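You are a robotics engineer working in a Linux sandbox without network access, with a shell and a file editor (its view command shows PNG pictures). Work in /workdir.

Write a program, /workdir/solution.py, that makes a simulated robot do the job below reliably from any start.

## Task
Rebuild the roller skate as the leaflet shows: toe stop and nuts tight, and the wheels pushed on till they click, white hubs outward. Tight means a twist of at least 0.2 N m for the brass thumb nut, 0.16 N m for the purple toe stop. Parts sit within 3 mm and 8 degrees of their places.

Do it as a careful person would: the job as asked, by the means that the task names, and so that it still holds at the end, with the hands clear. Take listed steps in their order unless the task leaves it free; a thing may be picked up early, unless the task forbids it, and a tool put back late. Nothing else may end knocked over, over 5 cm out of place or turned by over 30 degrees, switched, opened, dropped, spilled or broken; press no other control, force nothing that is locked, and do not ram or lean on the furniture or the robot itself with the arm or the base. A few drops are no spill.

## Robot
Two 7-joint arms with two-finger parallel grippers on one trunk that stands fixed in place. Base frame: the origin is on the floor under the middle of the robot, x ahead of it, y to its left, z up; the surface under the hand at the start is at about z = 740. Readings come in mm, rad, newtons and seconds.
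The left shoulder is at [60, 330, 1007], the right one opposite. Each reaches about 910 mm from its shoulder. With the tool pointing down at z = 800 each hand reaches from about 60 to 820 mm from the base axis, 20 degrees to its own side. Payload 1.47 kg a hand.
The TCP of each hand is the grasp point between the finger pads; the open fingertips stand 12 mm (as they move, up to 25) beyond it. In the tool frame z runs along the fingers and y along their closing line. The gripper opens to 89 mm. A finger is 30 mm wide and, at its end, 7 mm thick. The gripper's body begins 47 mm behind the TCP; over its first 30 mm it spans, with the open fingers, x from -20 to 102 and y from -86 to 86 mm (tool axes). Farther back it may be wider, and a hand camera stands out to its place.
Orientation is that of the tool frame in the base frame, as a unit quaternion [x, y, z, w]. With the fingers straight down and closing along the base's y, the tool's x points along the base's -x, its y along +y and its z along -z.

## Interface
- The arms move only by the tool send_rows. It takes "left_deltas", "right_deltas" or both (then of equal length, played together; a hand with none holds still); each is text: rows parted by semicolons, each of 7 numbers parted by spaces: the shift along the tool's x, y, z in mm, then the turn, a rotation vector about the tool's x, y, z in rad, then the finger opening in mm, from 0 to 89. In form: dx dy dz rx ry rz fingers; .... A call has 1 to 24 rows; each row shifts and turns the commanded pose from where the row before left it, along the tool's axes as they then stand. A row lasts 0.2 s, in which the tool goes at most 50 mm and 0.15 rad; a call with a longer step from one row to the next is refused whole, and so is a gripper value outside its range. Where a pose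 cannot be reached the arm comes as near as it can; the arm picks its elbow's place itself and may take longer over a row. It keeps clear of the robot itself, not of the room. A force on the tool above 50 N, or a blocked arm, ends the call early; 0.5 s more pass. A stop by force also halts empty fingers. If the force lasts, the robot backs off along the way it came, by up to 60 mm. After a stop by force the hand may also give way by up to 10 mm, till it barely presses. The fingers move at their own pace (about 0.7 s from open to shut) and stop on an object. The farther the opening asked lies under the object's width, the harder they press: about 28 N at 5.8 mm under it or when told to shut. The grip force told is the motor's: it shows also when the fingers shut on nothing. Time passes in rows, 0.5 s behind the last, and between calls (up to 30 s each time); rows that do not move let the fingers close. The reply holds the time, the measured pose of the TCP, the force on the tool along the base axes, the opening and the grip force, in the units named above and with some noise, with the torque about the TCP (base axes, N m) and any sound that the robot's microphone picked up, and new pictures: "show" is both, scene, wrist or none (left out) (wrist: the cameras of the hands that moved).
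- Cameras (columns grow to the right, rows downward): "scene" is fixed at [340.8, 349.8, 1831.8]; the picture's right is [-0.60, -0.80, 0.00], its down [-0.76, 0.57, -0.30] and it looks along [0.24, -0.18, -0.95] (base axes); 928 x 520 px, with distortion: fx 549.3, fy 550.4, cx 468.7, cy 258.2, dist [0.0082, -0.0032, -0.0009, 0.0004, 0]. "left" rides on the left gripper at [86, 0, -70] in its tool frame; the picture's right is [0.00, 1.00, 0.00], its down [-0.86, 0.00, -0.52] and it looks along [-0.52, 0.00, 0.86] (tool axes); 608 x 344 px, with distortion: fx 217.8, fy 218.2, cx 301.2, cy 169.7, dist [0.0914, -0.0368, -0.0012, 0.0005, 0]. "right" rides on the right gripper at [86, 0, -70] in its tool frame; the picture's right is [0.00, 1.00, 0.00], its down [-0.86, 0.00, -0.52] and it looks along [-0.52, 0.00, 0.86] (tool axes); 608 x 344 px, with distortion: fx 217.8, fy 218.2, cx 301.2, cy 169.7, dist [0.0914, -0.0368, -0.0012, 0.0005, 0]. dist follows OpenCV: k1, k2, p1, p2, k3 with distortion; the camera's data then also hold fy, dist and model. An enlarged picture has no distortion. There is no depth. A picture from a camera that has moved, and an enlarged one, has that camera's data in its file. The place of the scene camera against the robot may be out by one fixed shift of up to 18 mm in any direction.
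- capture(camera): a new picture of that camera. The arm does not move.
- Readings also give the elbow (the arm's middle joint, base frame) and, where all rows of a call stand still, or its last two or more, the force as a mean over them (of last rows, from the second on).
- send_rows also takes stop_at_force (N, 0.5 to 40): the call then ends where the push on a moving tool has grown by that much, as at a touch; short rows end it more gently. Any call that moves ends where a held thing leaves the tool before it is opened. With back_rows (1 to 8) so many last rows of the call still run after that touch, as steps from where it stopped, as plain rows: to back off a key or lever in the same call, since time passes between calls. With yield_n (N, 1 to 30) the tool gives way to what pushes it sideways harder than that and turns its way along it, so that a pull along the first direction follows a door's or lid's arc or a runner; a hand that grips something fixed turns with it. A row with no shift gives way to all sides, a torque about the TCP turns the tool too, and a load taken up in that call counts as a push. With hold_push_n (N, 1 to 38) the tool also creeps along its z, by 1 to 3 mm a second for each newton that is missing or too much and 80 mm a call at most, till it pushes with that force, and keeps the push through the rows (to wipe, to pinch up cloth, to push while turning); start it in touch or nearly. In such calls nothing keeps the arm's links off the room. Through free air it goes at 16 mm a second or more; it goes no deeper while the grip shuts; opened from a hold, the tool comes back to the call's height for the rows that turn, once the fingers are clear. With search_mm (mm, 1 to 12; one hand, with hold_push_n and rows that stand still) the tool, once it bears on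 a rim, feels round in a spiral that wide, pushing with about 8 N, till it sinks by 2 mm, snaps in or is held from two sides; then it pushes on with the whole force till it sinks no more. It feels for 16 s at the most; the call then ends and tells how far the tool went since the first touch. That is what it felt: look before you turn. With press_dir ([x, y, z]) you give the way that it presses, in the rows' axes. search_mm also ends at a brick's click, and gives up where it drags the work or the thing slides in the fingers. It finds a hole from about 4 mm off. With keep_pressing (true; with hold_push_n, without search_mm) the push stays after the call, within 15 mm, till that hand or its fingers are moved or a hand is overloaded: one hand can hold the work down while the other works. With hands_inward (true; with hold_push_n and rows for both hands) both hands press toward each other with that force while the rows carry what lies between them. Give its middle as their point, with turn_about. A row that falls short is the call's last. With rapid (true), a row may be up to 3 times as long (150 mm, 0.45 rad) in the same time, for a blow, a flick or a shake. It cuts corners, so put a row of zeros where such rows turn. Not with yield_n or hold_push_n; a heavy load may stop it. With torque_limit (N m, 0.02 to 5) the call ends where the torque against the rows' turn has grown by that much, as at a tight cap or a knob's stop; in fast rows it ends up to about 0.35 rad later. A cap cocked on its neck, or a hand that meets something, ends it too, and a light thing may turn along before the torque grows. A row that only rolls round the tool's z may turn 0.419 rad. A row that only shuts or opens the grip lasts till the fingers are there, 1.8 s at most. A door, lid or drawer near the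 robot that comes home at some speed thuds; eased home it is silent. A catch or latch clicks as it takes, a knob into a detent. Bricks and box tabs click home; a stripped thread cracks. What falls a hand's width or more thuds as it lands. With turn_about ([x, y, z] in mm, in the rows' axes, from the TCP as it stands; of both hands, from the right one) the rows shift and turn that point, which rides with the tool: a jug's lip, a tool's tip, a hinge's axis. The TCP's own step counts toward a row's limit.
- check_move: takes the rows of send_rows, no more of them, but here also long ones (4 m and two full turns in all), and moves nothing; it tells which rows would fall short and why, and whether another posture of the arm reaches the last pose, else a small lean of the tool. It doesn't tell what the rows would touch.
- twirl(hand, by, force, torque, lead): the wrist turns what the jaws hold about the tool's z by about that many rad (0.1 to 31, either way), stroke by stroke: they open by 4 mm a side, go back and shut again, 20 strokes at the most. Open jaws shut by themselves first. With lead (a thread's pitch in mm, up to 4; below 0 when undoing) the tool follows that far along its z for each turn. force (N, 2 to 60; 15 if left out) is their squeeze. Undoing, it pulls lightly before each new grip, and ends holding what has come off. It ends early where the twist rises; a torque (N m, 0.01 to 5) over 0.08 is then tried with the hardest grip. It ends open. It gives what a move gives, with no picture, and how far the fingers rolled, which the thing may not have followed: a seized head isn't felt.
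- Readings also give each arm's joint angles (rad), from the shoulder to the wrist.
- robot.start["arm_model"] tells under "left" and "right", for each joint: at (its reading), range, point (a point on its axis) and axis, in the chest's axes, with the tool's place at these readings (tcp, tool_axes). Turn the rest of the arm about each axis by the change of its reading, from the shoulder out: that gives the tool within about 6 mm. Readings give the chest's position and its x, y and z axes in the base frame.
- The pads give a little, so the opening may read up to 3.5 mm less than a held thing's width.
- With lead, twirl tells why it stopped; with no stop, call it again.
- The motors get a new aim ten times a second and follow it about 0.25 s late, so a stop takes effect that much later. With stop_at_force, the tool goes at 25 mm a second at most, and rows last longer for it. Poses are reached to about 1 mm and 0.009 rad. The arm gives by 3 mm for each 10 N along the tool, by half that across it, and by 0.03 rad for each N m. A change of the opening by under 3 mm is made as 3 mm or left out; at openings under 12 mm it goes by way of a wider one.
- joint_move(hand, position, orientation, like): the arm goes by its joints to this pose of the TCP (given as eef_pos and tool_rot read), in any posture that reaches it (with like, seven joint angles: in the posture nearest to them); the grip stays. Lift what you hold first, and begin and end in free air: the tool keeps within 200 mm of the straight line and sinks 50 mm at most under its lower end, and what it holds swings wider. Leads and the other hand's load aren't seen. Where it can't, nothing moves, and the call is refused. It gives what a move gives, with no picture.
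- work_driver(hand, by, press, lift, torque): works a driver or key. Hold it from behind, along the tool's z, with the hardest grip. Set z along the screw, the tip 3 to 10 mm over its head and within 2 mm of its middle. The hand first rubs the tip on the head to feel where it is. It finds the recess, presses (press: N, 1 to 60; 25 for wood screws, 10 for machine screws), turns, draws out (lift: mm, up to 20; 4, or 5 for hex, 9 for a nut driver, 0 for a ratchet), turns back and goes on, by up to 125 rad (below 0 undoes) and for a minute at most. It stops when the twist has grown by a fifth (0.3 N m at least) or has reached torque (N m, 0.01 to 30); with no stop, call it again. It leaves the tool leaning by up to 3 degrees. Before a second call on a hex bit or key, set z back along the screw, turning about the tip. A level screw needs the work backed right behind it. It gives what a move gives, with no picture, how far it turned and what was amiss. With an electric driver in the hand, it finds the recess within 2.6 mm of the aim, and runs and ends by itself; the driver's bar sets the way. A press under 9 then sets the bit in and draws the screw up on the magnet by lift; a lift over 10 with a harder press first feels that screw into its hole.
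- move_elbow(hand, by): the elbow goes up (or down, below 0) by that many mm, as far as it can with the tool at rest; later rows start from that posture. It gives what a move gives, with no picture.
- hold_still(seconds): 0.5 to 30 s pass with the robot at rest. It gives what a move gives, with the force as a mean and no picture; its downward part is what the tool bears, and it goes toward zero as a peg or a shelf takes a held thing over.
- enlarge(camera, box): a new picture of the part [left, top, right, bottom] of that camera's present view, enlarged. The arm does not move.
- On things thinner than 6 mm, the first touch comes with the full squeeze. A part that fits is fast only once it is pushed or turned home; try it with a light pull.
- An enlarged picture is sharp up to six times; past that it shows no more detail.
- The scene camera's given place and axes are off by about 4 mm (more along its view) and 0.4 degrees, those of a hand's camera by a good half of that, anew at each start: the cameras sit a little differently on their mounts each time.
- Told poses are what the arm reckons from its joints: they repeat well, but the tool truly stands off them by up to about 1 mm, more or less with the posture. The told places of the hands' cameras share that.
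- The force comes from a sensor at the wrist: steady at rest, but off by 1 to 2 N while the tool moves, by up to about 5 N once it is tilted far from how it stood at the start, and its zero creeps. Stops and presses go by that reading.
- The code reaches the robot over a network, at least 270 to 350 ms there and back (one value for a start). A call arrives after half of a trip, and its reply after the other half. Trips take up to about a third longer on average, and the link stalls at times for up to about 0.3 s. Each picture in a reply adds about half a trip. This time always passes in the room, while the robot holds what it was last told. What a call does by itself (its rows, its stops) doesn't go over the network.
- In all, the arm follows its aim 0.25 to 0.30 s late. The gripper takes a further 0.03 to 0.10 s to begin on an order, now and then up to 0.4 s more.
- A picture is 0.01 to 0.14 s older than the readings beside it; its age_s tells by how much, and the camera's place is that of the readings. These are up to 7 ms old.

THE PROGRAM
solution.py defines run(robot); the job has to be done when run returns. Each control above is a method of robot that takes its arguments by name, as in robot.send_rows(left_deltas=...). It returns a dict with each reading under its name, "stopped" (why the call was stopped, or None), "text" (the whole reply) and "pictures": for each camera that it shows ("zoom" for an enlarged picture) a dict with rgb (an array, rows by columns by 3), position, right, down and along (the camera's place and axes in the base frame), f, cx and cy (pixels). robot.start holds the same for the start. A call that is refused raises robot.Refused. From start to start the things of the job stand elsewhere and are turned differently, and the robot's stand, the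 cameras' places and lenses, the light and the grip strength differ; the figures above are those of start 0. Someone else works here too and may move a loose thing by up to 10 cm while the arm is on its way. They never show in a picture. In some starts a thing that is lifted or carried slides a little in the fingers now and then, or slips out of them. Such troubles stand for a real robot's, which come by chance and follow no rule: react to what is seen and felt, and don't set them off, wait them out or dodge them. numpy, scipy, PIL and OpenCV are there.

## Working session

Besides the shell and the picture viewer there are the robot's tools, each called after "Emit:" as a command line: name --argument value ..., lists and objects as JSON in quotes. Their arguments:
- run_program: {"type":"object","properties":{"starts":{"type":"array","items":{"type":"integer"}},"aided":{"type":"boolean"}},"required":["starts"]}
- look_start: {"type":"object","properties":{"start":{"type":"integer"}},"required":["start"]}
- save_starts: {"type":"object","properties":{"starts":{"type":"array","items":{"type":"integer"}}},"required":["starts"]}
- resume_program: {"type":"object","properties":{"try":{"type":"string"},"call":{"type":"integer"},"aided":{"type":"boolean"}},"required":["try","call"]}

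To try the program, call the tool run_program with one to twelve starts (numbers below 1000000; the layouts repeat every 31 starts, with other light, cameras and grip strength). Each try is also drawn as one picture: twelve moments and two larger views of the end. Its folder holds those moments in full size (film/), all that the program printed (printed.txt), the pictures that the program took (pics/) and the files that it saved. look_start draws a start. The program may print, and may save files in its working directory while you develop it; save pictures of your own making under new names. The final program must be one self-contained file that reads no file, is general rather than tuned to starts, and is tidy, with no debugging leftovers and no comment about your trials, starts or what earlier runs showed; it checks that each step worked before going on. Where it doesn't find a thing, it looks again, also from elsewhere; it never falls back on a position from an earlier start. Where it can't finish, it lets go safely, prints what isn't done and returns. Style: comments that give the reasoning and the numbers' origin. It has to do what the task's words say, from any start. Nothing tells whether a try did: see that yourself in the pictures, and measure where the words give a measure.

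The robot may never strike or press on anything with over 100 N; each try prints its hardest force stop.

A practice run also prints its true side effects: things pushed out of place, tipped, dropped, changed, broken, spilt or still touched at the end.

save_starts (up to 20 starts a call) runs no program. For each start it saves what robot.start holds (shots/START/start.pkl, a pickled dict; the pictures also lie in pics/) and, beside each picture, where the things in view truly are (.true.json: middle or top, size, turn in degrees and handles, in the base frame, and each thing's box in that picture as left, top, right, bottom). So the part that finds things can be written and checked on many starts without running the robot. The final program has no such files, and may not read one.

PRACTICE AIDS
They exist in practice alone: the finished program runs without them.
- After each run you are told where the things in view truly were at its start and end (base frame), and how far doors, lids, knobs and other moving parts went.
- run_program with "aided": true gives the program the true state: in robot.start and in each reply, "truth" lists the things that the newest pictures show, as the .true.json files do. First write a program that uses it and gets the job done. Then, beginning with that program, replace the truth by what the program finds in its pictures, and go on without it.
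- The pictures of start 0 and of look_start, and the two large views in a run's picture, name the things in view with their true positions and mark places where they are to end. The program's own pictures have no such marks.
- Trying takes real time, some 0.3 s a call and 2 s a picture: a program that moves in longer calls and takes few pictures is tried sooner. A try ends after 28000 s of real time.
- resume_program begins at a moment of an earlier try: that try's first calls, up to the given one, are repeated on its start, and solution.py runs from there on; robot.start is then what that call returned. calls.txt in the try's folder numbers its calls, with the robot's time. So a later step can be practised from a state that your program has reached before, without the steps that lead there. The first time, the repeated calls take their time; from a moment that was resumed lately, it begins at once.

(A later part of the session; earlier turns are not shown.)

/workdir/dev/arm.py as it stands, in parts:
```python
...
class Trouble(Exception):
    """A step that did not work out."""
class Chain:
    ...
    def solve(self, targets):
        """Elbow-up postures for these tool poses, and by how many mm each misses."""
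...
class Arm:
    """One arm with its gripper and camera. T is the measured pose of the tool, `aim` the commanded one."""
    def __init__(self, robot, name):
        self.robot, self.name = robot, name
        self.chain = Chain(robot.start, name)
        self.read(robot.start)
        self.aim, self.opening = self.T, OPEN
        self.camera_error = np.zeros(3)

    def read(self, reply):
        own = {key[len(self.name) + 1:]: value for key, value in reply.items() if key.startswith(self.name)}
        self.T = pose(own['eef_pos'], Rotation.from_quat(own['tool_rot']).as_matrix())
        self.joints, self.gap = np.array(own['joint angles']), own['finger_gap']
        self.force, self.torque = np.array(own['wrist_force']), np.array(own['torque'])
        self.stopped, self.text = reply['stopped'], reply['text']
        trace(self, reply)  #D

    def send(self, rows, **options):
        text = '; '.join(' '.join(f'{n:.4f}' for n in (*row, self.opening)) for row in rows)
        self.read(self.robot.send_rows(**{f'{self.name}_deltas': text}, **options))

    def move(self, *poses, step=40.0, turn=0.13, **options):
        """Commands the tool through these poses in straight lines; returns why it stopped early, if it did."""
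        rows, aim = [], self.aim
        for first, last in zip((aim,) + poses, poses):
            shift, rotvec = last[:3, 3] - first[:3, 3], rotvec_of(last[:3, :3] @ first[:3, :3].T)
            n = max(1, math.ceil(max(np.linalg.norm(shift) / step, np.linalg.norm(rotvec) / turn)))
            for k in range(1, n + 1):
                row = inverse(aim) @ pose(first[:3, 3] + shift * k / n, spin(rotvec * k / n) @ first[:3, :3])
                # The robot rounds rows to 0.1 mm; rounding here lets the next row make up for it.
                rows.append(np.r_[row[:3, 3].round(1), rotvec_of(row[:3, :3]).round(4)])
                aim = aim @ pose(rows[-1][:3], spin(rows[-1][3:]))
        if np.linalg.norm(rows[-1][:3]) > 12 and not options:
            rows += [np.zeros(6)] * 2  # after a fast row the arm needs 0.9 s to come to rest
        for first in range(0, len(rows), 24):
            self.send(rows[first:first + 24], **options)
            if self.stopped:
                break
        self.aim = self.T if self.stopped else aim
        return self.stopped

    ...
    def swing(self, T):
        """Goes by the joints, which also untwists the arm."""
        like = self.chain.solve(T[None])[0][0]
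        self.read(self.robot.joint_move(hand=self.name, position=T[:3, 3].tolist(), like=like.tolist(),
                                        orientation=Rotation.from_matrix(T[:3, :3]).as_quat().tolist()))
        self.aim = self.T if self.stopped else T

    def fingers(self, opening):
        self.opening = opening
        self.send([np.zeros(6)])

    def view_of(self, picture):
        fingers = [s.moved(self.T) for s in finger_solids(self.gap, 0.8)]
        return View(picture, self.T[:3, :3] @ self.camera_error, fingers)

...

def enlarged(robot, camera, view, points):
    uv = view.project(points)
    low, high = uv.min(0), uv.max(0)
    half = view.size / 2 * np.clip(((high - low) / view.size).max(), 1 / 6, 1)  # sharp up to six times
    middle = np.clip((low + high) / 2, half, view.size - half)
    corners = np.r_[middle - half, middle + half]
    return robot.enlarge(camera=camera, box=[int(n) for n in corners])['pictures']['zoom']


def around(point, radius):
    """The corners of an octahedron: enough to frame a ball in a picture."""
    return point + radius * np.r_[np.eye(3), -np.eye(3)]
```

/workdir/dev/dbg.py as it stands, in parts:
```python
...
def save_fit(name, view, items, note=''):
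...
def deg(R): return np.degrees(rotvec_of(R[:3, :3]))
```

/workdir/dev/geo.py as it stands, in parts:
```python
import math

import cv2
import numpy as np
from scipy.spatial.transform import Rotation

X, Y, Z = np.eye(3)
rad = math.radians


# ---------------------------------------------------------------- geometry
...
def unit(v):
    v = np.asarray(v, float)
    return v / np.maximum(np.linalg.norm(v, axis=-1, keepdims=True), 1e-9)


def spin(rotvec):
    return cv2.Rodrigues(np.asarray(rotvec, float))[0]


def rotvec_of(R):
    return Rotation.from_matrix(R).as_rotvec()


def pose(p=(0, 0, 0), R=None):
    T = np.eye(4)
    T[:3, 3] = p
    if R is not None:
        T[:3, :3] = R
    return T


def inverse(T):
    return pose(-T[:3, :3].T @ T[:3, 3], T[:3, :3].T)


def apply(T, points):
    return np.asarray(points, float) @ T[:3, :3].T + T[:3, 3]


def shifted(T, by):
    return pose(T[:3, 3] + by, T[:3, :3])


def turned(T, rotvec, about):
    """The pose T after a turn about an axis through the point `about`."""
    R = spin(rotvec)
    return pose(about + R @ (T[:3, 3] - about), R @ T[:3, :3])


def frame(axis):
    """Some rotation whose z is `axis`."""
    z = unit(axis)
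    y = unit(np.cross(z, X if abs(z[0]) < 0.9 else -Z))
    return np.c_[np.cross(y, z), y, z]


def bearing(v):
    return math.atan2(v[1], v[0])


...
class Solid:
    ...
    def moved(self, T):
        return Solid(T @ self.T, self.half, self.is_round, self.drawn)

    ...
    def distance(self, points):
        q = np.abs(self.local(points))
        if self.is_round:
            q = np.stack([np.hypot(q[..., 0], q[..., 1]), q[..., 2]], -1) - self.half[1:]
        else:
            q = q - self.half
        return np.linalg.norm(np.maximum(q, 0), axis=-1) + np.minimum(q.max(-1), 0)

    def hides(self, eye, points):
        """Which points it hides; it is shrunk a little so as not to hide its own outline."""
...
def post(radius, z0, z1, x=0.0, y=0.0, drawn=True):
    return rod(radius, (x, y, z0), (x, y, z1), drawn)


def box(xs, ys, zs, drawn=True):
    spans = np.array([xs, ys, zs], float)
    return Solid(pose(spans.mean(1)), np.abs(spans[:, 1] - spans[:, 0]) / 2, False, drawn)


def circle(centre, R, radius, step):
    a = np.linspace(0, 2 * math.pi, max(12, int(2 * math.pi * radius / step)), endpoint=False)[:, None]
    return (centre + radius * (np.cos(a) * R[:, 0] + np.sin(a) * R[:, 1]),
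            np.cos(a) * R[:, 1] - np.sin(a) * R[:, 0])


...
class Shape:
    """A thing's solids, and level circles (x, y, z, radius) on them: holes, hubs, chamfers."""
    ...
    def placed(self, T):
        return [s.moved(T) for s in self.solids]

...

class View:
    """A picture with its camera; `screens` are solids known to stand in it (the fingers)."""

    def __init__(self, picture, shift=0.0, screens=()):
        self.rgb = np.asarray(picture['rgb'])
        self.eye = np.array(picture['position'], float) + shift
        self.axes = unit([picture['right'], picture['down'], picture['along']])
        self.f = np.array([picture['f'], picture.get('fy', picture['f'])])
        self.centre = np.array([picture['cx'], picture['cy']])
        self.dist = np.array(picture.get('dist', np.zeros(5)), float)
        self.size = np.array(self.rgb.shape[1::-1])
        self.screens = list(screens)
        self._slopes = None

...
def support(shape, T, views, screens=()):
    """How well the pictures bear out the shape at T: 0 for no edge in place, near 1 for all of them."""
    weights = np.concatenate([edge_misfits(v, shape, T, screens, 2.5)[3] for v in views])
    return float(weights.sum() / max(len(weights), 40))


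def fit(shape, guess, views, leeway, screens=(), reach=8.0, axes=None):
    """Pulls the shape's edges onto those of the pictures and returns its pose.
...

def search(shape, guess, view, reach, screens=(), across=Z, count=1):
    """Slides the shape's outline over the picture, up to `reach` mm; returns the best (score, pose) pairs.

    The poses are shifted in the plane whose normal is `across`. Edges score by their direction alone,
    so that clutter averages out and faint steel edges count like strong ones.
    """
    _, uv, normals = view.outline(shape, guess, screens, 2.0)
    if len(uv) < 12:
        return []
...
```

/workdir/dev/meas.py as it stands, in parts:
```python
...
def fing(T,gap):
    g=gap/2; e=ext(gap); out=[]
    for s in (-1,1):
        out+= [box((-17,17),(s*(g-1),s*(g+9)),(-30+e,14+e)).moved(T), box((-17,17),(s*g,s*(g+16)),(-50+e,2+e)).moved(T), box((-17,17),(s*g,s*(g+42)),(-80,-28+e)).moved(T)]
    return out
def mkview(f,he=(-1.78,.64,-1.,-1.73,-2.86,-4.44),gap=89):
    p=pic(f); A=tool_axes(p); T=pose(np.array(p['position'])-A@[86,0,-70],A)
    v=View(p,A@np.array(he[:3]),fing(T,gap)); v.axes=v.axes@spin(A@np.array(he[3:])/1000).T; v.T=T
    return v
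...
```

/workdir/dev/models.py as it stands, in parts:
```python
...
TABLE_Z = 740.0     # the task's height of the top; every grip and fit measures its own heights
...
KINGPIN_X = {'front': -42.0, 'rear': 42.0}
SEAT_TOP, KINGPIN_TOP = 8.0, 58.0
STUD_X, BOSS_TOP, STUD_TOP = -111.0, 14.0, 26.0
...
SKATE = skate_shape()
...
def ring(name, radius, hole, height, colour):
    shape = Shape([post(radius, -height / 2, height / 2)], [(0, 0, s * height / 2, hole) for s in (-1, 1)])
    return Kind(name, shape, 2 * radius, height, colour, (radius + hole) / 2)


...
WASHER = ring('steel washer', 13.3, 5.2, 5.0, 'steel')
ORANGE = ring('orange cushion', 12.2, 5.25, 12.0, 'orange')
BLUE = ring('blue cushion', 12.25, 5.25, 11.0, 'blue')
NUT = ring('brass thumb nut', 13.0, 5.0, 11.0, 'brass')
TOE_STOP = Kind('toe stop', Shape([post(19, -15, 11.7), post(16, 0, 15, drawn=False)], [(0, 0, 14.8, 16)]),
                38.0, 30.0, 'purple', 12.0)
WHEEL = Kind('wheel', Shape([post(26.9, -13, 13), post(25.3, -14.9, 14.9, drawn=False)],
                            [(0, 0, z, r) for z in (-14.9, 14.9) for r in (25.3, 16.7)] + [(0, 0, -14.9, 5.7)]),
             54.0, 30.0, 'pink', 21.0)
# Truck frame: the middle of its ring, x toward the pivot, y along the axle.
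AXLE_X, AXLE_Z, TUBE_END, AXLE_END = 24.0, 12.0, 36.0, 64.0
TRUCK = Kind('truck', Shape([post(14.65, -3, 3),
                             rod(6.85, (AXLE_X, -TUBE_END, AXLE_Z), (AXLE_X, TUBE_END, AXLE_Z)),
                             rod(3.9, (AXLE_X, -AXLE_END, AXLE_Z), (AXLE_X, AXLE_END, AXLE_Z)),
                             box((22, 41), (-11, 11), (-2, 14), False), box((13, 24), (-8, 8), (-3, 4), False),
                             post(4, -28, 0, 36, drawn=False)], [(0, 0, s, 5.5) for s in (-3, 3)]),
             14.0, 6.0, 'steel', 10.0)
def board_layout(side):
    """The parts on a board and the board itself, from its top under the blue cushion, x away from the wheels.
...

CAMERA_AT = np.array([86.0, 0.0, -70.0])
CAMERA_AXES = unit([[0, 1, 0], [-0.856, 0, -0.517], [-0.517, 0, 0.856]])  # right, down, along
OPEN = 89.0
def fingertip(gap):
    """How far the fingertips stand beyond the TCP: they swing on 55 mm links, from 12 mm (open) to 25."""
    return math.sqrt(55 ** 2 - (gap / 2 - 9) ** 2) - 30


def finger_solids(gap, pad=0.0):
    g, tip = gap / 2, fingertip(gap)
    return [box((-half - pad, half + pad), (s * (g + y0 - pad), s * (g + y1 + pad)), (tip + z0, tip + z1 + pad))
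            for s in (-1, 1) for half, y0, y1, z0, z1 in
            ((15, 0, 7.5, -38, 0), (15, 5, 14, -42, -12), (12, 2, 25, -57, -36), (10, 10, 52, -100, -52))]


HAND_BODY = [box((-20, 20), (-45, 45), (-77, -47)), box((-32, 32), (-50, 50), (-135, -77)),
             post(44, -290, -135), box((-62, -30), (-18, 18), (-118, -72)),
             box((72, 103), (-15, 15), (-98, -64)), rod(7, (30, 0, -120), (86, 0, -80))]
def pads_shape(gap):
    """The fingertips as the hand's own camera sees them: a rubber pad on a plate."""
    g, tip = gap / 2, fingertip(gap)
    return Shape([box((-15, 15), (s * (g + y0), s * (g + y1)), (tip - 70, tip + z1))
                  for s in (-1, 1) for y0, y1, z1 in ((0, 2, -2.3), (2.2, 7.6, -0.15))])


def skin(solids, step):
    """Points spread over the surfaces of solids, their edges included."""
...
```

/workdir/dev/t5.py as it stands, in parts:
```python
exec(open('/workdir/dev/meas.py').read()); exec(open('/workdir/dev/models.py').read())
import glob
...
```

View /tmp/a.png

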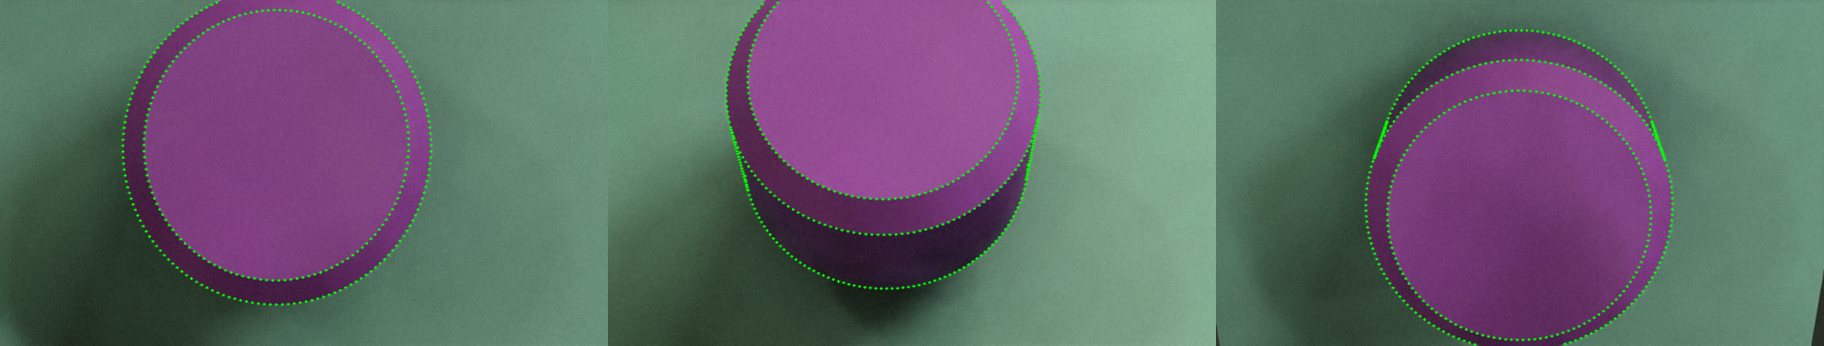

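```bash
cd /workdir/dev; python3 - <<'E'
s=open('geo.py').read()
old=s[s.index("class View:"):s.index("        self.f = np.array([picture['f']")]
s=s.replace(old,'''def camera_of(picture):
    """The told pose of a picture's camera: x to the right, y down, z along the view."""
    return pose(picture['position'], spin(rotvec_of(np.c_[picture['right'], picture['down'], picture['along']])))


class View:
    """A picture with its camera; `screens` are solids known to stand in it (the fingers)."""

    def __init__(self, picture, camera=None, screens=()):
        camera = camera_of(picture) if camera is None else camera
        self.rgb, self.eye, self.axes = np.asarray(picture['rgb']), camera[:3, 3], camera[:3, :3].T
''')
open('geo.py','w').write(s)

s=open('meas.py').read()
s=s.replace("v=View(p,A@np.array(he[:3]),fing(T,gap))","v=View(p,shifted(camera_of(p),A@np.array(he[:3])),fing(T,gap))")
open('meas.py','w').write(s)

s=open('models.py').read()
s=s.replace("""Shape([post(19, -15, 11.7), post(16, 0, 15, drawn=False)], [(0, 0, 14.8, 16)]),""","""Shape([post(19, -4.4, 11.7), post(16, 0, 14.8, drawn=False),
                                   post(10, -15, 0, drawn=False)], [(0, 0, 14.8, 16)]),""")
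s=s.replace("CAMERA_AT = np.array([86.0, 0.0, -70.0])\n","")
import re
s=re.sub(r"CAMERA_AXES = .*\n","",s)
s=s.replace("((0, 2, -2.3), (2.2, 7.6, -0.15))","((0, 2, -1.0), (2.2, 7.6, -0.15))")
open('models.py','w').write(s)

s=open('arm.py').read()
s=s.replace("        self.camera_error = np.zeros(3)\n","        self.lens = robot.start['pictures'][name]\n        self.mount = inverse(self.T) @ camera_of(self.lens)\n")
a=s.index("    def view_of(self"); b=s.index("def enlarged(")
s=s[:a]+'''    def view_from(self, T, picture=None):
        """The hand's camera with the tool at T; without a picture it serves to tell what would be seen."""
        return View(picture or self.lens, T @ self.mount, [s.moved(T) for s in finger_solids(self.gap, 0.8)])

    def look(self, points=None):
        """A new picture of the hand's camera, enlarged so as just to hold these points if any are given."""
        if points is None:
            return self.view_from(self.T, self.robot.capture(camera=self.name)['pictures'][self.name])
        return self.view_from(self.T, enlarged(self.robot, self.name, self.view_from(self.T), points))

    def find_camera(self):
        """The camera sits a few mm off its told place; its own fingertips, which are known, show by how much."""
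        self.fingers(44)
        shape, tip = pads_shape(self.gap), fingertip(self.gap)
        view = self.look(apply(self.T, [(x, y, tip + z) for x in (-19, 19) for y in (-35, 35) for z in (-20, 5)]))
        view.screens, along = [], view.axes[2]
        starts = [search(shape, shifted(self.T, depth * along), view, 7, across=along)[0][1] for depth in range(-6, 7, 3)]
        score, T = best_fit(shape, starts, view, (3, 3, 3, FIXED, FIXED, FIXED), reach=10)
        print('calib', self.name, round(score, 2), (self.T[:3, 3] - T[:3, 3]) @ self.T[:3, :3]); save_fit('pads', view, [(shape, T)])  #D
        if score > 0.35:
            self.mount = inverse(T) @ self.T @ self.mount
        return score > 0.35


'''+s[b:]
open('arm.py','w').write(s)

s=open('geo.py').read()
s=s.replace('''def search(shape''','''def best_fit(shape, guesses, view, leeway, screens=(), **options):
    """The best of the fits from several guesses, as (support, pose)."""
    fits = [fit(shape, guess, [view], leeway, screens, **options) for guess in guesses]
    return max(((support(shape, T, [view], screens), T) for T in fits), key=lambda f: f[0], default=(0.0, None))


def search(shape''')
s=s.replace("rad = math.radians\n","rad = math.radians\nFIXED = 1e-4  # the leeway of a shift or turn that a fit must leave alone\n")
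open('geo.py','w').write(s)
E
cat > plan.py <<'E'


# ---------------------------------------------------------------- grips and places

def tilted(azimuth, tilt):
    """Fingers down, then leaning by `tilt` toward the camera's side, which lies along `azimuth`."""
    return spin(azimuth * Z) @ np.diag([1.0, -1, -1]) @ spin(tilt * Y)


def rim_grips(kind, low):
    """Grips across a part that lies flat, with the fingers' lowest corner `low` mm over its underside.

    A grip is (cost, the tool's pose in the part's frame). Leaning gives the reach that the far kingpin
    needs, and at about 40 degrees the camera looks straight down on the part.
    """
    grips = []
    for tilt in range(0, 51, 10):
        R = tilted(0, rad(tilt))
        corner = np.array([tilt / 7.5 - 6, 0, low - kind.height / 2])
        grips.append((((tilt - 38) / 25) ** 2, pose(corner - R @ (-15, 0, fingertip(kind.width)), R)))
    return grips


def tread_grips():
    """Across the tread from the white side, so that the push runs through the middle of the pads."""
    return [(((tilt - 55) / 40) ** 2, pose(-4 * R[:, 2], R))
            for tilt in (45, 55, 65, 77, 90) for R in [tilted(0, -rad(tilt))]]


def tube_grips():
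    """On either end of the truck's tube, beside its block, where the fingers pass the kingpin and its ring."""
    grips = []
    for end, lean, roll in itertools.product((-1, 1), range(-10, 31, 10), range(-40, 41, 10)):
        R = spin(rad(roll) * Y) @ tilted(-end * math.pi / 2, rad(lean))
        at = np.array([AXLE_X, end * (28.5 + abs(lean) / 10), AXLE_Z])
        grips.append((((lean - 10) / 30) ** 2 + (roll / 35) ** 2, pose(at - (fingertip(TRUCK.width) - 7) * R[:, 2], R)))
    return grips


# A washer stands free on its peg and overhangs its seat, so the fingers may reach below it. The others
# lie on the board and come to lie on something wider. The toe stop's rubber begins 10 mm up.
GRIPS = {WASHER: rim_grips(WASHER, -2.5), ORANGE: rim_grips(ORANGE, 2.7), BLUE: rim_grips(BLUE, 2.7),
         NUT: rim_grips(NUT, 2.7), TOE_STOP: rim_grips(TOE_STOP, 11), WHEEL: tread_grips(), TRUCK: tube_grips()}
TURN_STEP = rad(10)
TURNS = [pose(R=spin(k * TURN_STEP * Z)) for k in range(36)]
TIGHT = {NUT: 0.2, TOE_STOP: 0.16}  # N m, from the task
SPREAD = 20.0   # how much wider than a part the fingers come at it
LET_GO = 11.0   # and how much wider they leave it, where there is less room


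def turns_of(kind):
    """The turns about its own axis that leave a part as it was."""
    return TURNS[:1] if kind is TRUCK else TURNS


class Part:
    def __init__(self, kind, T):
        self.kind, self.T, self.slot = kind, T, None

    def solids(self):
        return self.kind.shape.placed(self.T)


class Slot:
    """A part's place on its `host` (the skate, or the truck in another slot), and the pin it slides onto.

    T is the seated part's pose on the host; it comes in along its own z and meets the pin `entry` mm before.
    """

    def __init__(self, name, kind, T, entry, host=None):
        self.name, self.kind, self.T, self.entry, self.host = f'{name} {kind.name}'.strip(), kind, T, entry, host
        self.part = None
        radius, flat = {TOE_STOP: (4.0, 3.0), WHEEL: (3.9, 3.0)}.get(kind, (4.87, 4.0))
        end = entry - kind.height / 2
        self.pin = Shape([post(radius, end - 11, end - 1.3), post(flat, end - 2, end, drawn=False)], [(0, 0, end, flat)])
        self.pin_end = np.array([0, 0, end])


def leaflet():
    """The slots in the leaflet's order. Within a step the far one comes first, while the way to it is free."""
    slots = [Slot('', TOE_STOP, pose((STUD_X, 0, BOSS_TOP + TOE_STOP.height / 2)), STUD_TOP - BOSS_TOP)]
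    z = SEAT_TOP
    for layer, kind in (('lower ', WASHER), ('', ORANGE), ('', TRUCK), ('', BLUE), ('upper ', WASHER), ('', NUT)):
        for end, yaw in (('rear', 0), ('front', math.pi)):  # both pivots point away from the skate's middle
            slots.append(Slot(layer + end, kind, pose((KINGPIN_X[end], 0, z + kind.height / 2), spin(yaw * Z)),
                              KINGPIN_TOP - z))
        z += kind.height
    for truck in [s for s in slots if s.kind is TRUCK]:
        for side in (1, -1):
            T = pose((AXLE_X, side * (WHEEL_SEAT + WHEEL.height / 2), AXLE_Z), frame(side * Y))
            hand = 'left' if side * truck.T[1, 1] > 0 else 'right'
            slots.append(Slot(f'{truck.name.split()[0]} {hand}', WHEEL, T, AXLE_END - WHEEL_SEAT, truck))
    return slots


def hand_points(narrow, wide):
    """Points on the hand with its fingers at two openings, and the room that each of them needs.

    Errors are about 1 mm at the fingertips and grow toward the wrist, whose outline is known less well.
    """
    points = np.concatenate([skin(finger_solids(gap)[k:k + 1], 6 if k % 4 == 0 else 14)
                             for gap in (narrow, wide) for k in range(8)] + [skin(HAND_BODY, 18)])
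    return points, 1 + 0.06 * np.maximum(fingertip(wide) - 15 - points[:, 2], 0)


class Planner:
    """Rates tool poses for one arm among the given solids: the lower the better, inf if impossible."""

    def __init__(self, arm, solids, outward):
        self.arm, self.solids, self.outward = arm, solids, outward

    def strain(self, poses):
        """The cost of reaching each pose, and the elbow's and the wrist's place there."""
        chain = self.arm.chain
        q, miss = chain.solve(poses)
        joints = chain.forward(q)[1]
        spare = chain.length - np.linalg.norm(joints[:, 4] - chain.shoulder, axis=1)
        room = np.minimum(q - chain.low, chain.high - q).min(1)
        cost = (20 / np.maximum(spare, 1)) ** 2 + (0.25 / np.maximum(room, 0.01)) ** 2 + 0.2 * (q[:, [2, 4]] ** 2).sum(1)
        return np.where((miss < 1) & (spare > 8) & (room > 0.12), cost, np.inf), joints[:, 3:5]

    def crowding(self, T, limbs, hand, way):
        """The cost of how near the hand comes to things at T, and on the way there (a list of shifts)."""
        local, needs = hand
        points = apply(T, local)
        # What stands behind the kit (the leaflet, leaning back) is not measured: keep out of there if possible.
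        beyond = ((points - T[:3, 3]) @ (self.outward - 0.4 * Z)).max()
        forearm = np.linspace(*limbs, 5)
        points = np.r_[points, forearm][None] + np.array(way)[:, None]
        radii, needs = np.r_[np.zeros(len(local)), np.full(5, 65)], np.r_[needs, np.full(5, 12)]
        low, high = points.min((0, 1)) - 75, points.max((0, 1)) + 75
        room = min(((s.distance(points) - radii) / needs).min() for s in self.solids
                   if s.distance((low + high) / 2) < np.linalg.norm(high - low) / 2)
        return 3 / room ** 2 + max(0, beyond - 35) / 25 if room > 1 else np.inf

    def best(self, poses, hand, way):
        """For each row of poses the cheapest one, as (cost, its index). `way` must be free; its end in reach."""
        flat = poses.reshape(-1, 4, 4)
        costs, limbs = self.strain(flat)
        costs += 0.3 * self.strain(flat + pose(way[-1]) - np.eye(4))[0]
        found = []
        for row, row_costs, row_limbs in zip(poses, costs.reshape(len(poses), -1), limbs.reshape(len(poses), -1, 2, 3)):
            best = (np.inf, 0)
            for k in row_costs.argsort():
                if row_costs[k] + 0.3 >= best[0]:
                    break
                best = min(best, (row_costs[k] + self.crowding(row[k], row_limbs[k], hand, way), k))
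            found.append(best)
        return found

    def widest(self, poses, hand, way):
        """For each row of poses round a thread the longest free arc, as (cost, its first index, its angle)."""
        costs, limbs = self.strain(poses.reshape(-1, 4, 4))
        found = []
        for row, row_costs, row_limbs in zip(poses, costs.reshape(len(poses), -1), limbs.reshape(len(poses), -1, 2, 3)):
            middle = row_costs.argmin()
            ends = []
            for direction in (1, -1):
                n = -1
                while n < 10:  # 100 degrees either way: the last joint then stays well inside its range
                    k = (middle + direction * (n + 1)) % len(row)
                    if row_costs[k] > 3 or self.crowding(row[k], row_limbs[k], hand, way) > 3:
                        break
                    n += 1
                ends.append(n)
            arc = sum(ends) * TURN_STEP
            found.append((8 / arc if arc > 0.8 else np.inf, (middle + ends[0]) % len(row), arc))
        return found
E
cat > job.py <<'E'


# ---------------------------------------------------------------- the job

Plan = collections.namedtuple('Plan', 'cost arm grip pick place arc')


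class Job:
    def __init__(self, robot):
        self.robot = robot
        self.arms = [Arm(robot, 'left'), Arm(robot, 'right')]
        self.busy = None        # the arm that is over the table
        self.skate = None       # its pose
        self.fixtures = [box((-2000, 2000), (-2000, 2000), (0, TABLE_Z))]
        self.parts = []
        self.slots = leaflet()

    # ------------------------------------------------------------ planning

    def seat(self, slot):
        """The pose of a part that sits in the slot."""
        if slot.host is None:
            return self.skate @ slot.T
        return (slot.host.part.T if slot.host.part else self.seat(slot.host)) @ slot.T

    def over_pins(self):
        return self.skate[2, 3] + KINGPIN_TOP

    def planner(self, arm, without=None, before=None):
        """A planner among all that is known; `before` a slot, the earlier ones count as filled."""
        solids = self.fixtures + SKATE.placed(self.skate)
        solids += [s for part in self.parts if part is not without and part.T is not None for s in part.solids()]
        for slot in self.slots[:self.slots.index(before)] if before else ():
            solids += [] if slot.part else slot.kind.shape.placed(self.seat(slot))
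        return Planner(arm, solids, self.skate[:3, 0])

    def picks(self, arm, part):
        """For each of the part's grips, the cost of taking it so and the part's pose that goes with it."""
        kind = part.kind
        stands = [part.T @ turn for turn in turns_of(kind)]
        poses = np.array([[T @ grip for T in stands] for _, grip in GRIPS[kind]])
        way = [h * Z for h in np.linspace(0, self.over_pins() + 50 - part.T[2, 3], 7)]
        hand = hand_points(kind.width + 6, kind.width + SPREAD)
        return [(cost, stands[k]) for cost, k in self.planner(arm, part).best(poses, hand, way)]

    def places(self, arm, slot):
        """For each grip, the cost of fitting the part so, its turn in the slot, and the arc of a screwing stroke."""
        kind, seat, planner = slot.kind, self.seat(slot), self.planner(arm, before=slot)
        turns = turns_of(kind)
        poses = np.array([[seat @ turn @ grip for turn in turns] for _, grip in GRIPS[kind]])
        hand = hand_points(kind.width + 6, kind.width + LET_GO)
        way = [h * seat[:3, 2] for h in np.linspace(0, slot.entry + 15, 3)]
        if kind in TIGHT:
            return [(cost, turns[k], arc) for cost, k, arc in planner.widest(poses + pose(8 * Z) - np.eye(4), hand, [-8 * Z])]
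        if kind is WHEEL:
            way += [way[-1] + h * Z for h in (30, 65)]
        return [(cost, turns[k], 0.0) for cost, k in planner.best(poses, hand, way)]

    def plans(self, parts, slots):
        """The cheapest plan for each part (rows) and each slot (columns)."""
        picks = {arm: [self.picks(arm, part) for part in parts] for arm in self.arms}
        places = {arm: [self.places(arm, slot) for slot in slots] for arm in self.arms}
        return [[min((Plan(own + pick[0] + place[0], arm, grip, pick[1], *place[1:]) for arm in self.arms
                      for (own, grip), pick, place in zip(GRIPS[part.kind], picks[arm][i], places[arm][j])),
                     key=lambda plan: plan.cost) for j in range(len(slots))] for i, part in enumerate(parts)]

    def choose(self, slot):
        """The part for this slot and its plan, such that the like parts still suit the like slots."""
        parts = [p for p in self.parts if p.kind is slot.kind and not p.slot and p.T is not None]
        slots = [s for s in self.slots if s.kind is slot.kind and not s.part]
        plans = self.plans(parts, slots)
        costs = np.minimum([[plan.cost for plan in row] for row in plans], 1e3).reshape(len(parts), len(slots))
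        costs[:, 0] = 1.01 * costs[:, 0] - 2e3  # the present slot is served first, and with the easier part
        for i, j in zip(*linear_sum_assignment(costs)):
            if j == 0 and plans[i][0].cost < np.inf:
                return parts[i], plans[i][0]
        raise Trouble(f'no {slot.kind.name} is in reach')

    # ------------------------------------------------------------ moving about

    def rise(self, arm):
        """Up to where a joint move, which may sink 50 mm, clears the kingpins; and a little inward, for reach."""
        up = self.over_pins() + 85 - arm.aim[2, 3]
        if up > 3:
            inward = unit((arm.chain.shoulder - arm.aim[:3, 3]) * (1, 1, 0))
            first = shifted(arm.aim, max(up - 45, 0) * Z)
            arm.move(first, shifted(first, min(up, 45) * (Z + 0.6 * inward)), rest=False)

    def park(self, arm, toward):
        """Out of the other arm's way: high, and 45 degrees to its own side of the work."""
        azimuth = bearing(toward - arm.chain.shoulder) + math.copysign(rad(45), arm.chain.shoulder[1])
        at = arm.chain.shoulder + 420 * spin(azimuth * Z)[:, 0]
        arm.swing(pose((at[0], at[1], TABLE_Z + 370), tilted(azimuth, 0.5)))

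    def use(self, arm):
        if self.busy:
            self.rise(self.busy)
            if self.busy is not arm:
                self.park(self.busy, self.skate[:3, 3])
        self.busy = arm

    # ------------------------------------------------------------ one part

    def take(self, part, plan):
        """Picks the part up and returns its pose in the tool's frame."""
        arm, kind = plan.arm, part.kind
        self.use(arm)
        grip = plan.pick @ plan.grip
        arm.swing(shifted(grip, (self.over_pins() + 85 - grip[2, 3]) * Z))
        arm.opening = kind.width + SPREAD
        outline = skin(part.solids(), 10)
        hover = outline[:, 2].max() + 12 - apply(grip, skin(finger_solids(arm.opening), 30))[:, 2].min()
        arm.move(shifted(grip, hover * Z))
        view = arm.look(np.concatenate([outline + 9 * d for d in (X, -X, Y, -Y)]))
        guesses = [T for _, T in search(kind.shape, plan.pick, view, 12, count=2)]
        score, T = best_fit(kind.shape, guesses, view, (3, 3, 1.5, FIXED, FIXED, 0.05 if kind in (TRUCK, WHEEL) else FIXED))
        print('  pick', kind.name, round(score, 2), T[:3, 3], 'off', T[:3, 3] - plan.pick[:3, 3], deg(T @ inverse(plan.pick))); save_fit('pick ' + kind.name, view, [(kind.shape, T)], f'{score:.2f}')  #D
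        if score < 0.3:
            raise Trouble(f'the {kind.name} is not where it was')
        # One picture tells the distance less well than the known support does.
        T = shifted(T, (T[:3, 3] - view.eye) * (plan.pick[2, 3] - T[2, 3]) / (T[2, 3] - view.eye[2]))
        grip = T @ plan.grip
        if arm.move(shifted(grip, (hover - 8) * Z), grip, stop_at_force=5):
            raise Trouble(f'the fingers met something over the {kind.name}')
        arm.fingers(0)
        if abs(arm.gap - kind.width + 1) > 3:
            raise Trouble(f'the fingers closed to {arm.gap} mm on the {kind.name}')
        part.T = None
        return inverse(arm.T) @ T

    def sight_pose(self, arm, slot, held, turn):
        """The tool's pose with the part just off the pin, and shifted aside till the camera sees the pin's end."""
        seat = self.seat(slot)
        near = shifted(seat @ turn, (slot.entry + 12) * seat[:3, 2])
        rim = apply(seat, slot.pin_end + circle(np.zeros(3), np.eye(3), 7, 3)[0])
        forward = unit(np.cross((near @ inverse(held))[:3, 1], seat[:3, 2]))
        for aside in range(0, 37, 3):
            for angle in (0, 0.5, -0.5, 1, -1, 1.57, -1.57, math.pi):
                T = shifted(near, aside * spin(angle * seat[:3, 2]) @ forward)
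                view = arm.view_from(T @ inverse(held))
                if not any(s.hides(view.eye, rim).any() for s in slot.kind.shape.placed(T) + view.screens):
                    return T @ inverse(held)
        return near @ inverse(held)

    def carry(self, arm, kind, held, goal):
        """Straight up off the peg, over the kingpins, and down to the goal."""
        def raised(T):
            lowest = apply(T, np.r_[skin(kind.shape.placed(held), 10), skin(finger_solids(kind.width), 30)])[:, 2].min()
            return shifted(T, max(self.over_pins() + 18 - lowest, 0) * Z)
        start, end = raised(arm.aim), raised(goal)
        # Half way it takes the turn of the joints' half way, so that the last joint never runs into its stop.
        half = arm.chain.forward((arm.joints + arm.chain.solve(end[None])[0]) / 2)[0][0]
        middle = raised(pose((start[:3, 3] + end[:3, 3]) / 2, half[:3, :3]))
        return arm.move(shifted(arm.aim, 5 * Z), shifted(arm.aim, 18 * Z), start, middle, end, goal)

    def sight(self, arm, slot, held):
        """Measures the held part and its pin in one picture, so that the errors of arm and camera cancel."""
        kind, seat, guess = slot.kind, self.seat(slot), arm.T @ held
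        outline = skin(kind.shape.placed(guess), 10)
        view = arm.look(np.concatenate([outline + 5 * d for d in (X, -X, Y, -Y)] + [around(apply(seat, slot.pin_end), 16)]))
        guesses = [guess] + [T for _, T in search(kind.shape, guess, view, 8, across=view.axes[2])]
        score, T = best_fit(kind.shape, guesses, view, (1.5, 0.5, 1.5, 0.004, 0.004, 0.004), axes=arm.T[:3, :3])
        slid = best_fit(kind.shape, guesses, view, (4, 0.5, 4, 0.03, 0.15, 0.03), axes=arm.T[:3, :3], reach=14)
        print('  held', round(score, 2), (inverse(guess) @ T)[:3, 3], deg(inverse(guess) @ T), 'slid', round(slid[0], 2), (inverse(guess) @ slid[1])[:3, 3], deg(inverse(guess) @ slid[1]))  #D
        if slid[0] > score + 0.06:
            score, T = slid
        screens = kind.shape.placed(T) + [s for p in self.parts if p.slot not in (None, slot.host) for s in p.solids()]
        shape, host = (TRUCK.shape, slot.host.part.T) if slot.host else (SKATE, self.skate)
        guesses = [host] + [G for _, G in search(shape, host, view, 4, screens)]
        host_score, host = best_fit(shape, guesses, view, (2, 2, 1.5, 0.002, 0.002, 0.01), screens)
        seat = host @ slot.T
        pin_score, pin = best_fit(slot.pin, [seat], view, (0.7, 0.7, 0.1, FIXED, FIXED, FIXED), screens, reach=6)
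        print('  host', round(host_score, 2), seat[:3, 3] - self.seat(slot)[:3, 3], 'pin', round(pin_score, 2), pin[:3, 3] - seat[:3, 3]); save_fit('sight ' + slot.name, view, [(kind.shape, T), (shape, host, screens), (slot.pin, pin, screens)], f'{score:.2f} {host_score:.2f} {pin_score:.2f}')  #D
        if score < 0.25:
            raise Trouble(f'the {kind.name} is not to be seen in the hand')
        return inverse(arm.T) @ T, pin if pin_score > 0.3 else seat

    def slide_on(self, arm, slot, held, seat):
        """Moves the part onto its pin till it meets something; returns how far it then is from its seat."""
        def at(height):
            return shifted(seat, height * seat[:3, 2]) @ inverse(held)

        def height():
            return (inverse(seat) @ arm.T @ held)[2, 3]
        arm.move(at(slot.entry + 9), step=11)
        arm.move(at(slot.entry + 4))
        print('  over', (inverse(seat) @ arm.T @ held)[:3, 3] - (slot.entry + 4) * Z)  #D
        lag = (arm.aim - arm.T)[:3, 3] * 0.7
        for force in (4, 8):
            # Slowly where it may meet the pin's end or the seat: a stop comes 0.25 s late.
            way = [h for h in np.r_[slot.entry + np.arange(2.5, -7, -1.5), np.arange(5, -5, -1.5)] if h < height() - 0.5]
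            way = [h for k, h in enumerate(way) if h < min(way[:k], default=np.inf)]
            if not way or not arm.move(*[shifted(at(h), lag) for h in way], step=5, stop_at_force=force):
                break
            print('  touch at', (inverse(seat) @ arm.T @ held)[:3, 3])  #D
            if height() < 3 or height() > slot.entry - 2 or slot.kind in TIGHT or slot.kind is WHEEL:
                break
        return height()

    def screw(self, arm, slot, held, seat, arc):
        """Clockwise strokes about the pin till the twist is there."""
        kind, axis = slot.kind, seat[:3, 3]
        n = math.ceil(arc / 0.13)
        start, sunk = arm.aim, 0.0
        for stroke in range(int(8 * 2 * math.pi / arc)):
            def at(angle, sunk):
                return shifted(turned(start, -angle * Z, axis), -sunk * Z)
            press = 1.0 if stroke == 0 else 0.0
            stopped = arm.move(*[at(a, sunk + press + PITCH * a / (2 * math.pi)) for a in np.linspace(0, arc, n + 1)[1:]],
                               turn=0.14, torque_limit=TIGHT[kind] + 0.03)
            print('  stroke', stroke, (inverse(seat) @ arm.T @ held)[:3, 3], 'aim-T', arm.aim[:3, 3] - arm.T[:3, 3], 'twist', twist(arm, axis))  #D
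            if stopped:
                break
            sunk += PITCH * arc / (2 * math.pi)
            arm.fingers(kind.width + LET_GO)
            arm.move(*[at(a, sunk) for a in np.linspace(arc, 0, math.ceil(arc / 0.28) + 1)[1:]], turn=0.3, rapid=True)
            arm.fingers(0)
        arm.send([np.zeros(6)] * 3)
        print('  final twist', twist(arm, axis))  #D

    def push_home(self, arm, slot, held, seat):
        for k in range(12):
            arm.move(shifted(arm.aim, -1.5 * seat[:3, 2]))
            print('  push', (inverse(seat) @ arm.T @ held)[:3, 3], arm.force @ seat[:3, :3])  #D
            if 'click' in arm.text or arm.force @ seat[:3, 2] > 38:
                break
        for k in range(2):
            arm.move(shifted(arm.aim, -1.5 * seat[:3, 2]))
            print('  push+', (inverse(seat) @ arm.T @ held)[:3, 3], arm.force @ seat[:3, :3])  #D
        arm.move(shifted(arm.aim, 0.25 * (arm.force @ seat[:3, 2]) * seat[:3, 2]))

    def leave(self, arm, slot, part, seat):
        """Lets go, draws back and checks in a picture that the part sits in its place."""
        kind = slot.kind
        arm.fingers(kind.width + LET_GO)
        arm.move(shifted(arm.aim, (35 if kind is WHEEL else 30) * seat[:3, 2]), step=11)
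        view = arm.look(np.concatenate([skin(kind.shape.placed(seat), 10) + 5 * d for d in (X, -X, Y, -Y)]))
        screens = [s for p in self.parts if p.slot for s in p.solids()] + SKATE.placed(self.skate)
        guesses = [seat] + [T for _, T in search(kind.shape, seat, view, 5, screens)]
        score, T = best_fit(kind.shape, guesses, view, (2, 2, 2, 0.03, 0.03, 0.03), screens)
        print('  seated', round(score, 2), (inverse(seat) @ T)[:3, 3], deg(inverse(seat) @ T)); save_fit('seated ' + slot.name, view, [(kind.shape, T, screens)], f'{score:.2f}')  #D
        part.T, part.slot, slot.part = T if kind is TRUCK else seat, slot, part

    def fill(self, slot):
        part, plan = self.choose(slot)
        arm = plan.arm
        print(f'== {slot.name}: {arm.name} cost {plan.cost:.2f} from {part.T[:3, 3]} z {(plan.pick @ plan.grip)[:3, 2]} -> {(self.seat(slot) @ plan.place @ plan.grip)[:3, 2]} arc {math.degrees(plan.arc):.0f}')  #D
        held = self.take(part, plan)
        self.carry(arm, slot.kind, held, self.sight_pose(arm, slot, held, plan.place))
        held, seat = self.sight(arm, slot, held)
        seat = seat @ plan.place
        height = self.slide_on(arm, slot, held, seat)
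        print('  height', height)  #D
        if height > slot.entry - 1.5:
            raise Trouble(f'the {slot.kind.name} did not go on')
        if slot.kind in TIGHT:
            self.screw(arm, slot, held, seat, plan.arc)
        elif slot.kind is WHEEL:
            self.push_home(arm, slot, held, seat)
        self.leave(arm, slot, part, seat)


PITCH = 1.75


def twist(arm, axis):
    """The torque on the tool about the upright line through `axis` (N m)."""
    return arm.torque[2] + np.cross(arm.T[:3, 3] - axis, arm.force)[2] / 1000
E
python3 - <<'E'
s=open('/workdir/dev/geo.py').read()
s=s.replace("import math\n\nimport cv2\nimport numpy as np\n","import collections\nimport itertools\nimport math\n\nimport cv2\nimport numpy as np\nfrom scipy.optimize import linear_sum_assignment\n")
open('/workdir/dev/geo.py','w').write(s)
s=open('/workdir/dev/models.py').read()
s=s.replace("AXLE_X, AXLE_Z, TUBE_END, AXLE_END = 24.0, 12.0, 36.0, 64.0\n","AXLE_X, AXLE_Z, TUBE_END, AXLE_END = 24.0, 12.0, 36.0, 64.0\nWHEEL_SEAT = 36.5\n")
open('/workdir/dev/models.py','w').write(s)
s=open('/workdir/dev/arm.py').read()
s=s.replace("def move(self, *poses, step=40.0, turn=0.13, **options):","def move(self, *poses, step=40.0, turn=0.13, rest=True, **options):")
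s=s.replace("if np.linalg.norm(rows[-1][:3]) > 12 and not options:","if rest and (np.linalg.norm(rows[-1][:3]) > 12 or np.linalg.norm(rows[-1][3:]) > 0.15):")
open('/workdir/dev/arm.py','w').write(s)
E
cat > stub.py <<'E'

def stub_survey(job, start):
    import json, glob
    L = {}
    for f in glob.glob(f'/workdir/shots/{start}/pics/*.true.json'):
        for t in json.load(open(f))['things']: L[(t['name'], tuple(t['centre']))] = t
    job.skate = pose((717.6, 109.4, 900.3)) if start != 19 else pose((580, -425, 900.3), spin(rad(-43) * Z))
    nuts = [np.array(k[1]) for k in L if k[0] == 'brass thumb nut']; blues = [np.array(k[1]) for k in L if k[0] == 'blue cushion']
    for b in blues:
        n = min(nuts, key=lambda n: np.linalg.norm(n - b)); side = 1 if (inverse(job.skate) @ np.r_[b, 1])[1] > 0 else -1
        T = pose((b[0], b[1], 750), spin((bearing(n - b) - side * math.pi / 2) * Z))
        parts, shape = board_layout(side)
        job.fixtures += shape.placed(T); job.parts += [Part(k, T @ P) for k, P in parts]
    job.parts.append(Part(TOE_STOP, pose((528, -20, 755)) if start != 19 else pose((380, -400, 755))))
E
cat > t6.py <<'E'
import sys,pickle,time
exec(''.join(open(f'/workdir/dev/{n}.py').read() for n in 'geo models arm plan job dbg stub'.split()))
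class R: pass
for st in map(int,sys.argv[1:]):
    r=R(); r.start=pickle.load(open(f'/workdir/shots/{st}/start.pkl','rb')); job=Job(r); stub_survey(job,st)
    for slot in job.slots:
        t0=time.time()
        try: part,plan=job.choose(slot)
        except Trouble as e: print(st,slot.name,e); continue
        A=plan.pick@plan.grip; B=job.seat(slot)@plan.place@plan.grip
        f=lambda T:f"z{T[:3,2]} xaz {math.degrees(bearing(T[:3,0])):.0f}"
        print(st,f'{slot.name:26s} {plan.arm.name[0]} {plan.cost:5.2f} from {part.T[:2,3].round()} {f(A)} -> {f(B)} arc {math.degrees(plan.arc):.0f} {time.time()-t0:.1f}s')
        part.T,part.slot,slot.part=job.seat(slot),slot,part
E
python3 t6.py 0 19
```

```text
0 toe stop                   l  2.73 from [528. -20.] z[ 0.47 -0.17 -0.87] xaz -20 -> z[ 0.09  0.49 -0.87] xaz 80 arc 200 5.4s
0 lower rear steel washer    l  0.96 from [684. 506.] z[ 0.49  0.1  -0.87] xaz 12 -> z[ 0.43 -0.25 -0.87] xaz -30 arc 0 12.4s
0 lower front steel washer   r  0.93 from [ 753. -205.] z[ 0.49  0.09 -0.87] xaz 11 -> z[ 0.47  0.17 -0.87] xaz 20 arc 0 8.8s
0 rear orange cushion        l  1.29 from [688. 396.] z[ 0.46  0.19 -0.87] xaz 22 -> z[ 0.49 -0.09 -0.87] xaz -10 arc 0 6.4s
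0 front orange cushion       r  1.46 from [753. -95.] z[ 0.38  0.32 -0.87] xaz 41 -> z[ 0.47  0.17 -0.87] xaz 20 arc 0 2.4s
0 rear truck                 l  1.73 from [ 637. -219.] z[ 0.47 -0.34 -0.81] xaz -100 -> z[ 0.47 -0.34 -0.81] xaz -100 arc 0 3.9s
0 front truck                l  2.04 from [567. 515.] z[-0.01  0.17 -0.98] xaz 92 -> z[-0.   -0.17 -0.98] xaz -90 arc 0 2.2s
0 rear blue cushion          l  1.01 from [686. 451.] z[ 0.64 -0.09 -0.77] xaz -8 -> z[ 0.64  0.   -0.77] xaz 0 arc 0 6.7s
0 front blue cushion         r  0.98 from [ 753. -150.] z[ 0.63  0.12 -0.77] xaz 11 -> z[ 0.63  0.11 -0.77] xaz 10 arc 0 2.9s
0 upper rear steel washer    l  1.06 from [690. 341.] z[ 0.37  0.33 -0.87] xaz 42 -> z[ 0.49 -0.09 -0.87] xaz -10 arc 0 7.3s
0 upper front steel washer   r  1.31 from [752. -40.] z[ 0.43  0.25 -0.87] xaz 31 -> z[ 0.47  0.17 -0.87] xaz 20 arc 0 3.2s
0 rear brass thumb nut       l  3.99 from [682. 564.] z[ 0.63  0.13 -0.77] xaz 12 -> z[ 0.41  0.49 -0.77] xaz 50 arc 130 3.8s
0 front brass thumb nut      r  4.20 from [ 754. -263.] z[ 0.75  0.14 -0.64] xaz 11 -> z[-0.13  0.75 -0.64] xaz 100 arc 130 1.9s
0 rear left wheel            l  2.40 from [585. 334.] z[ 0.18 -0.22 -0.96] xaz -90 -> z[ 0.49 -0.22 -0.84] xaz -97 arc 0 9.5s
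0 rear right wheel           r  2.56 from [647. -38.] z[ 0.15  0.42 -0.89] xaz 95 -> z[ 0.69  0.42 -0.58] xaz 110 arc 0 7.5s
0 front right wheel          r  2.16 from [ 648. -106.] z[ 0.17  0.23 -0.96] xaz 93 -> z[ 0.63  0.22 -0.75] xaz 98 arc 0 4.4s
0 front left wheel           l  2.19 from [583. 402.] z[ 0.18 -0.22 -0.96] xaz -90 -> z[ 0.63 -0.22 -0.75] xaz -98 arc 0 2.4s
19 toe stop                   r  4.11 from [ 380. -400.] z[ 0.25 -0.43 -0.87] xaz -60 -> z[-0.46  0.2  -0.87] xaz 157 arc 170 5.6s
19 lower rear steel washer    r  1.27 from [ 661. -269.] z[ 0.24 -0.24 -0.94] xaz -45 -> z[ 0.25 -0.23 -0.94] xaz -43 arc 0 25.2s
19 lower front steel washer   r  1.67 from [ 400. -513.] z[ 0.14 -0.31 -0.94] xaz -66 -> z[ 0.31 -0.13 -0.94] xaz -23 arc 0 19.1s
19 rear orange cushion        r  1.31 from [ 700. -231.] z[ 0.45 -0.21 -0.87] xaz -25 -> z[ 0.42 -0.27 -0.87] xaz -33 arc 0 13.8s
19 front orange cushion       r  1.93 from [ 376. -562.] z[ 0.04 -0.5  -0.87] xaz -86 -> z[ 0.42 -0.27 -0.87] xaz -33 arc 0 7.8s
19 rear truck                 r  0.93 from [705. -61.] z[ 0.36 -0.12 -0.93] xaz 48 -> z[ 0.36 -0.1  -0.93] xaz 50 arc 0 5.7s
19 front truck                r  2.21 from [ 217. -623.] z[-0.23 -0.08 -0.97] xaz -114 -> z[ 0.24  0.01 -0.97] xaz 49 arc 0 3.7s
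19 rear blue cushion          r  1.40 from [ 739. -192.] z[ 0.37 -0.53 -0.77] xaz -55 -> z[ 0.47 -0.44 -0.77] xaz -43 arc 0 15.7s
19 front blue cushion         r  1.90 from [ 352. -612.] z[-0.05 -0.5  -0.87] xaz -96 -> z[ 0.42 -0.27 -0.87] xaz -33 arc 0 9.1s
19 upper rear steel washer    r  1.04 from [ 328. -662.] z[ 0.35 -0.36 -0.87] xaz -46 -> z[ 0.42 -0.27 -0.87] xaz -33 arc 0 10.8s
19 upper front steel washer   r  1.04 from [ 778. -153.] z[ 0.58 -0.28 -0.77] xaz -25 -> z[ 0.39 -0.51 -0.77] xaz -53 arc 0 3.8s
19 rear brass thumb nut       r  3.19 from [ 819. -113.] z[ 0.64  0.05 -0.77] xaz 5 -> z[ 0.03  0.64 -0.77] xaz 87 arc 200 8.4s
19 front brass thumb nut      r  3.52 from [ 303. -714.] z[ 0.28 -0.41 -0.87] xaz -56 -> z[-0.42  0.27 -0.87] xaz 147 arc 170 6.0s
19 rear left wheel            r  3.69 from [ 585. -197.] z[-0.16 -0.16 -0.97] xaz -135 -> z[ 0.09 -0.39 -0.92] xaz -138 arc 0 17.5s
19 rear right wheel           r  3.17 from [ 277. -526.] z[ 0.18  0.38 -0.91] xaz 64 -> z[ 0.51  0.1  -0.85] xaz 56 arc 0 14.5s
19 front right wheel          r  3.54 from [ 306. -465.] z[ 0.18  0.38 -0.91] xaz 64 -> z[ 0.51  0.1  -0.85] xaz 56 arc 0 9.3s
19 front left wheel           l  4.00 from [ 633. -149.] z[ 0.24 -0.24 -0.94] xaz -135 -> z[ 0.56 -0.52 -0.64] xaz -133 arc 0 2.7s
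```

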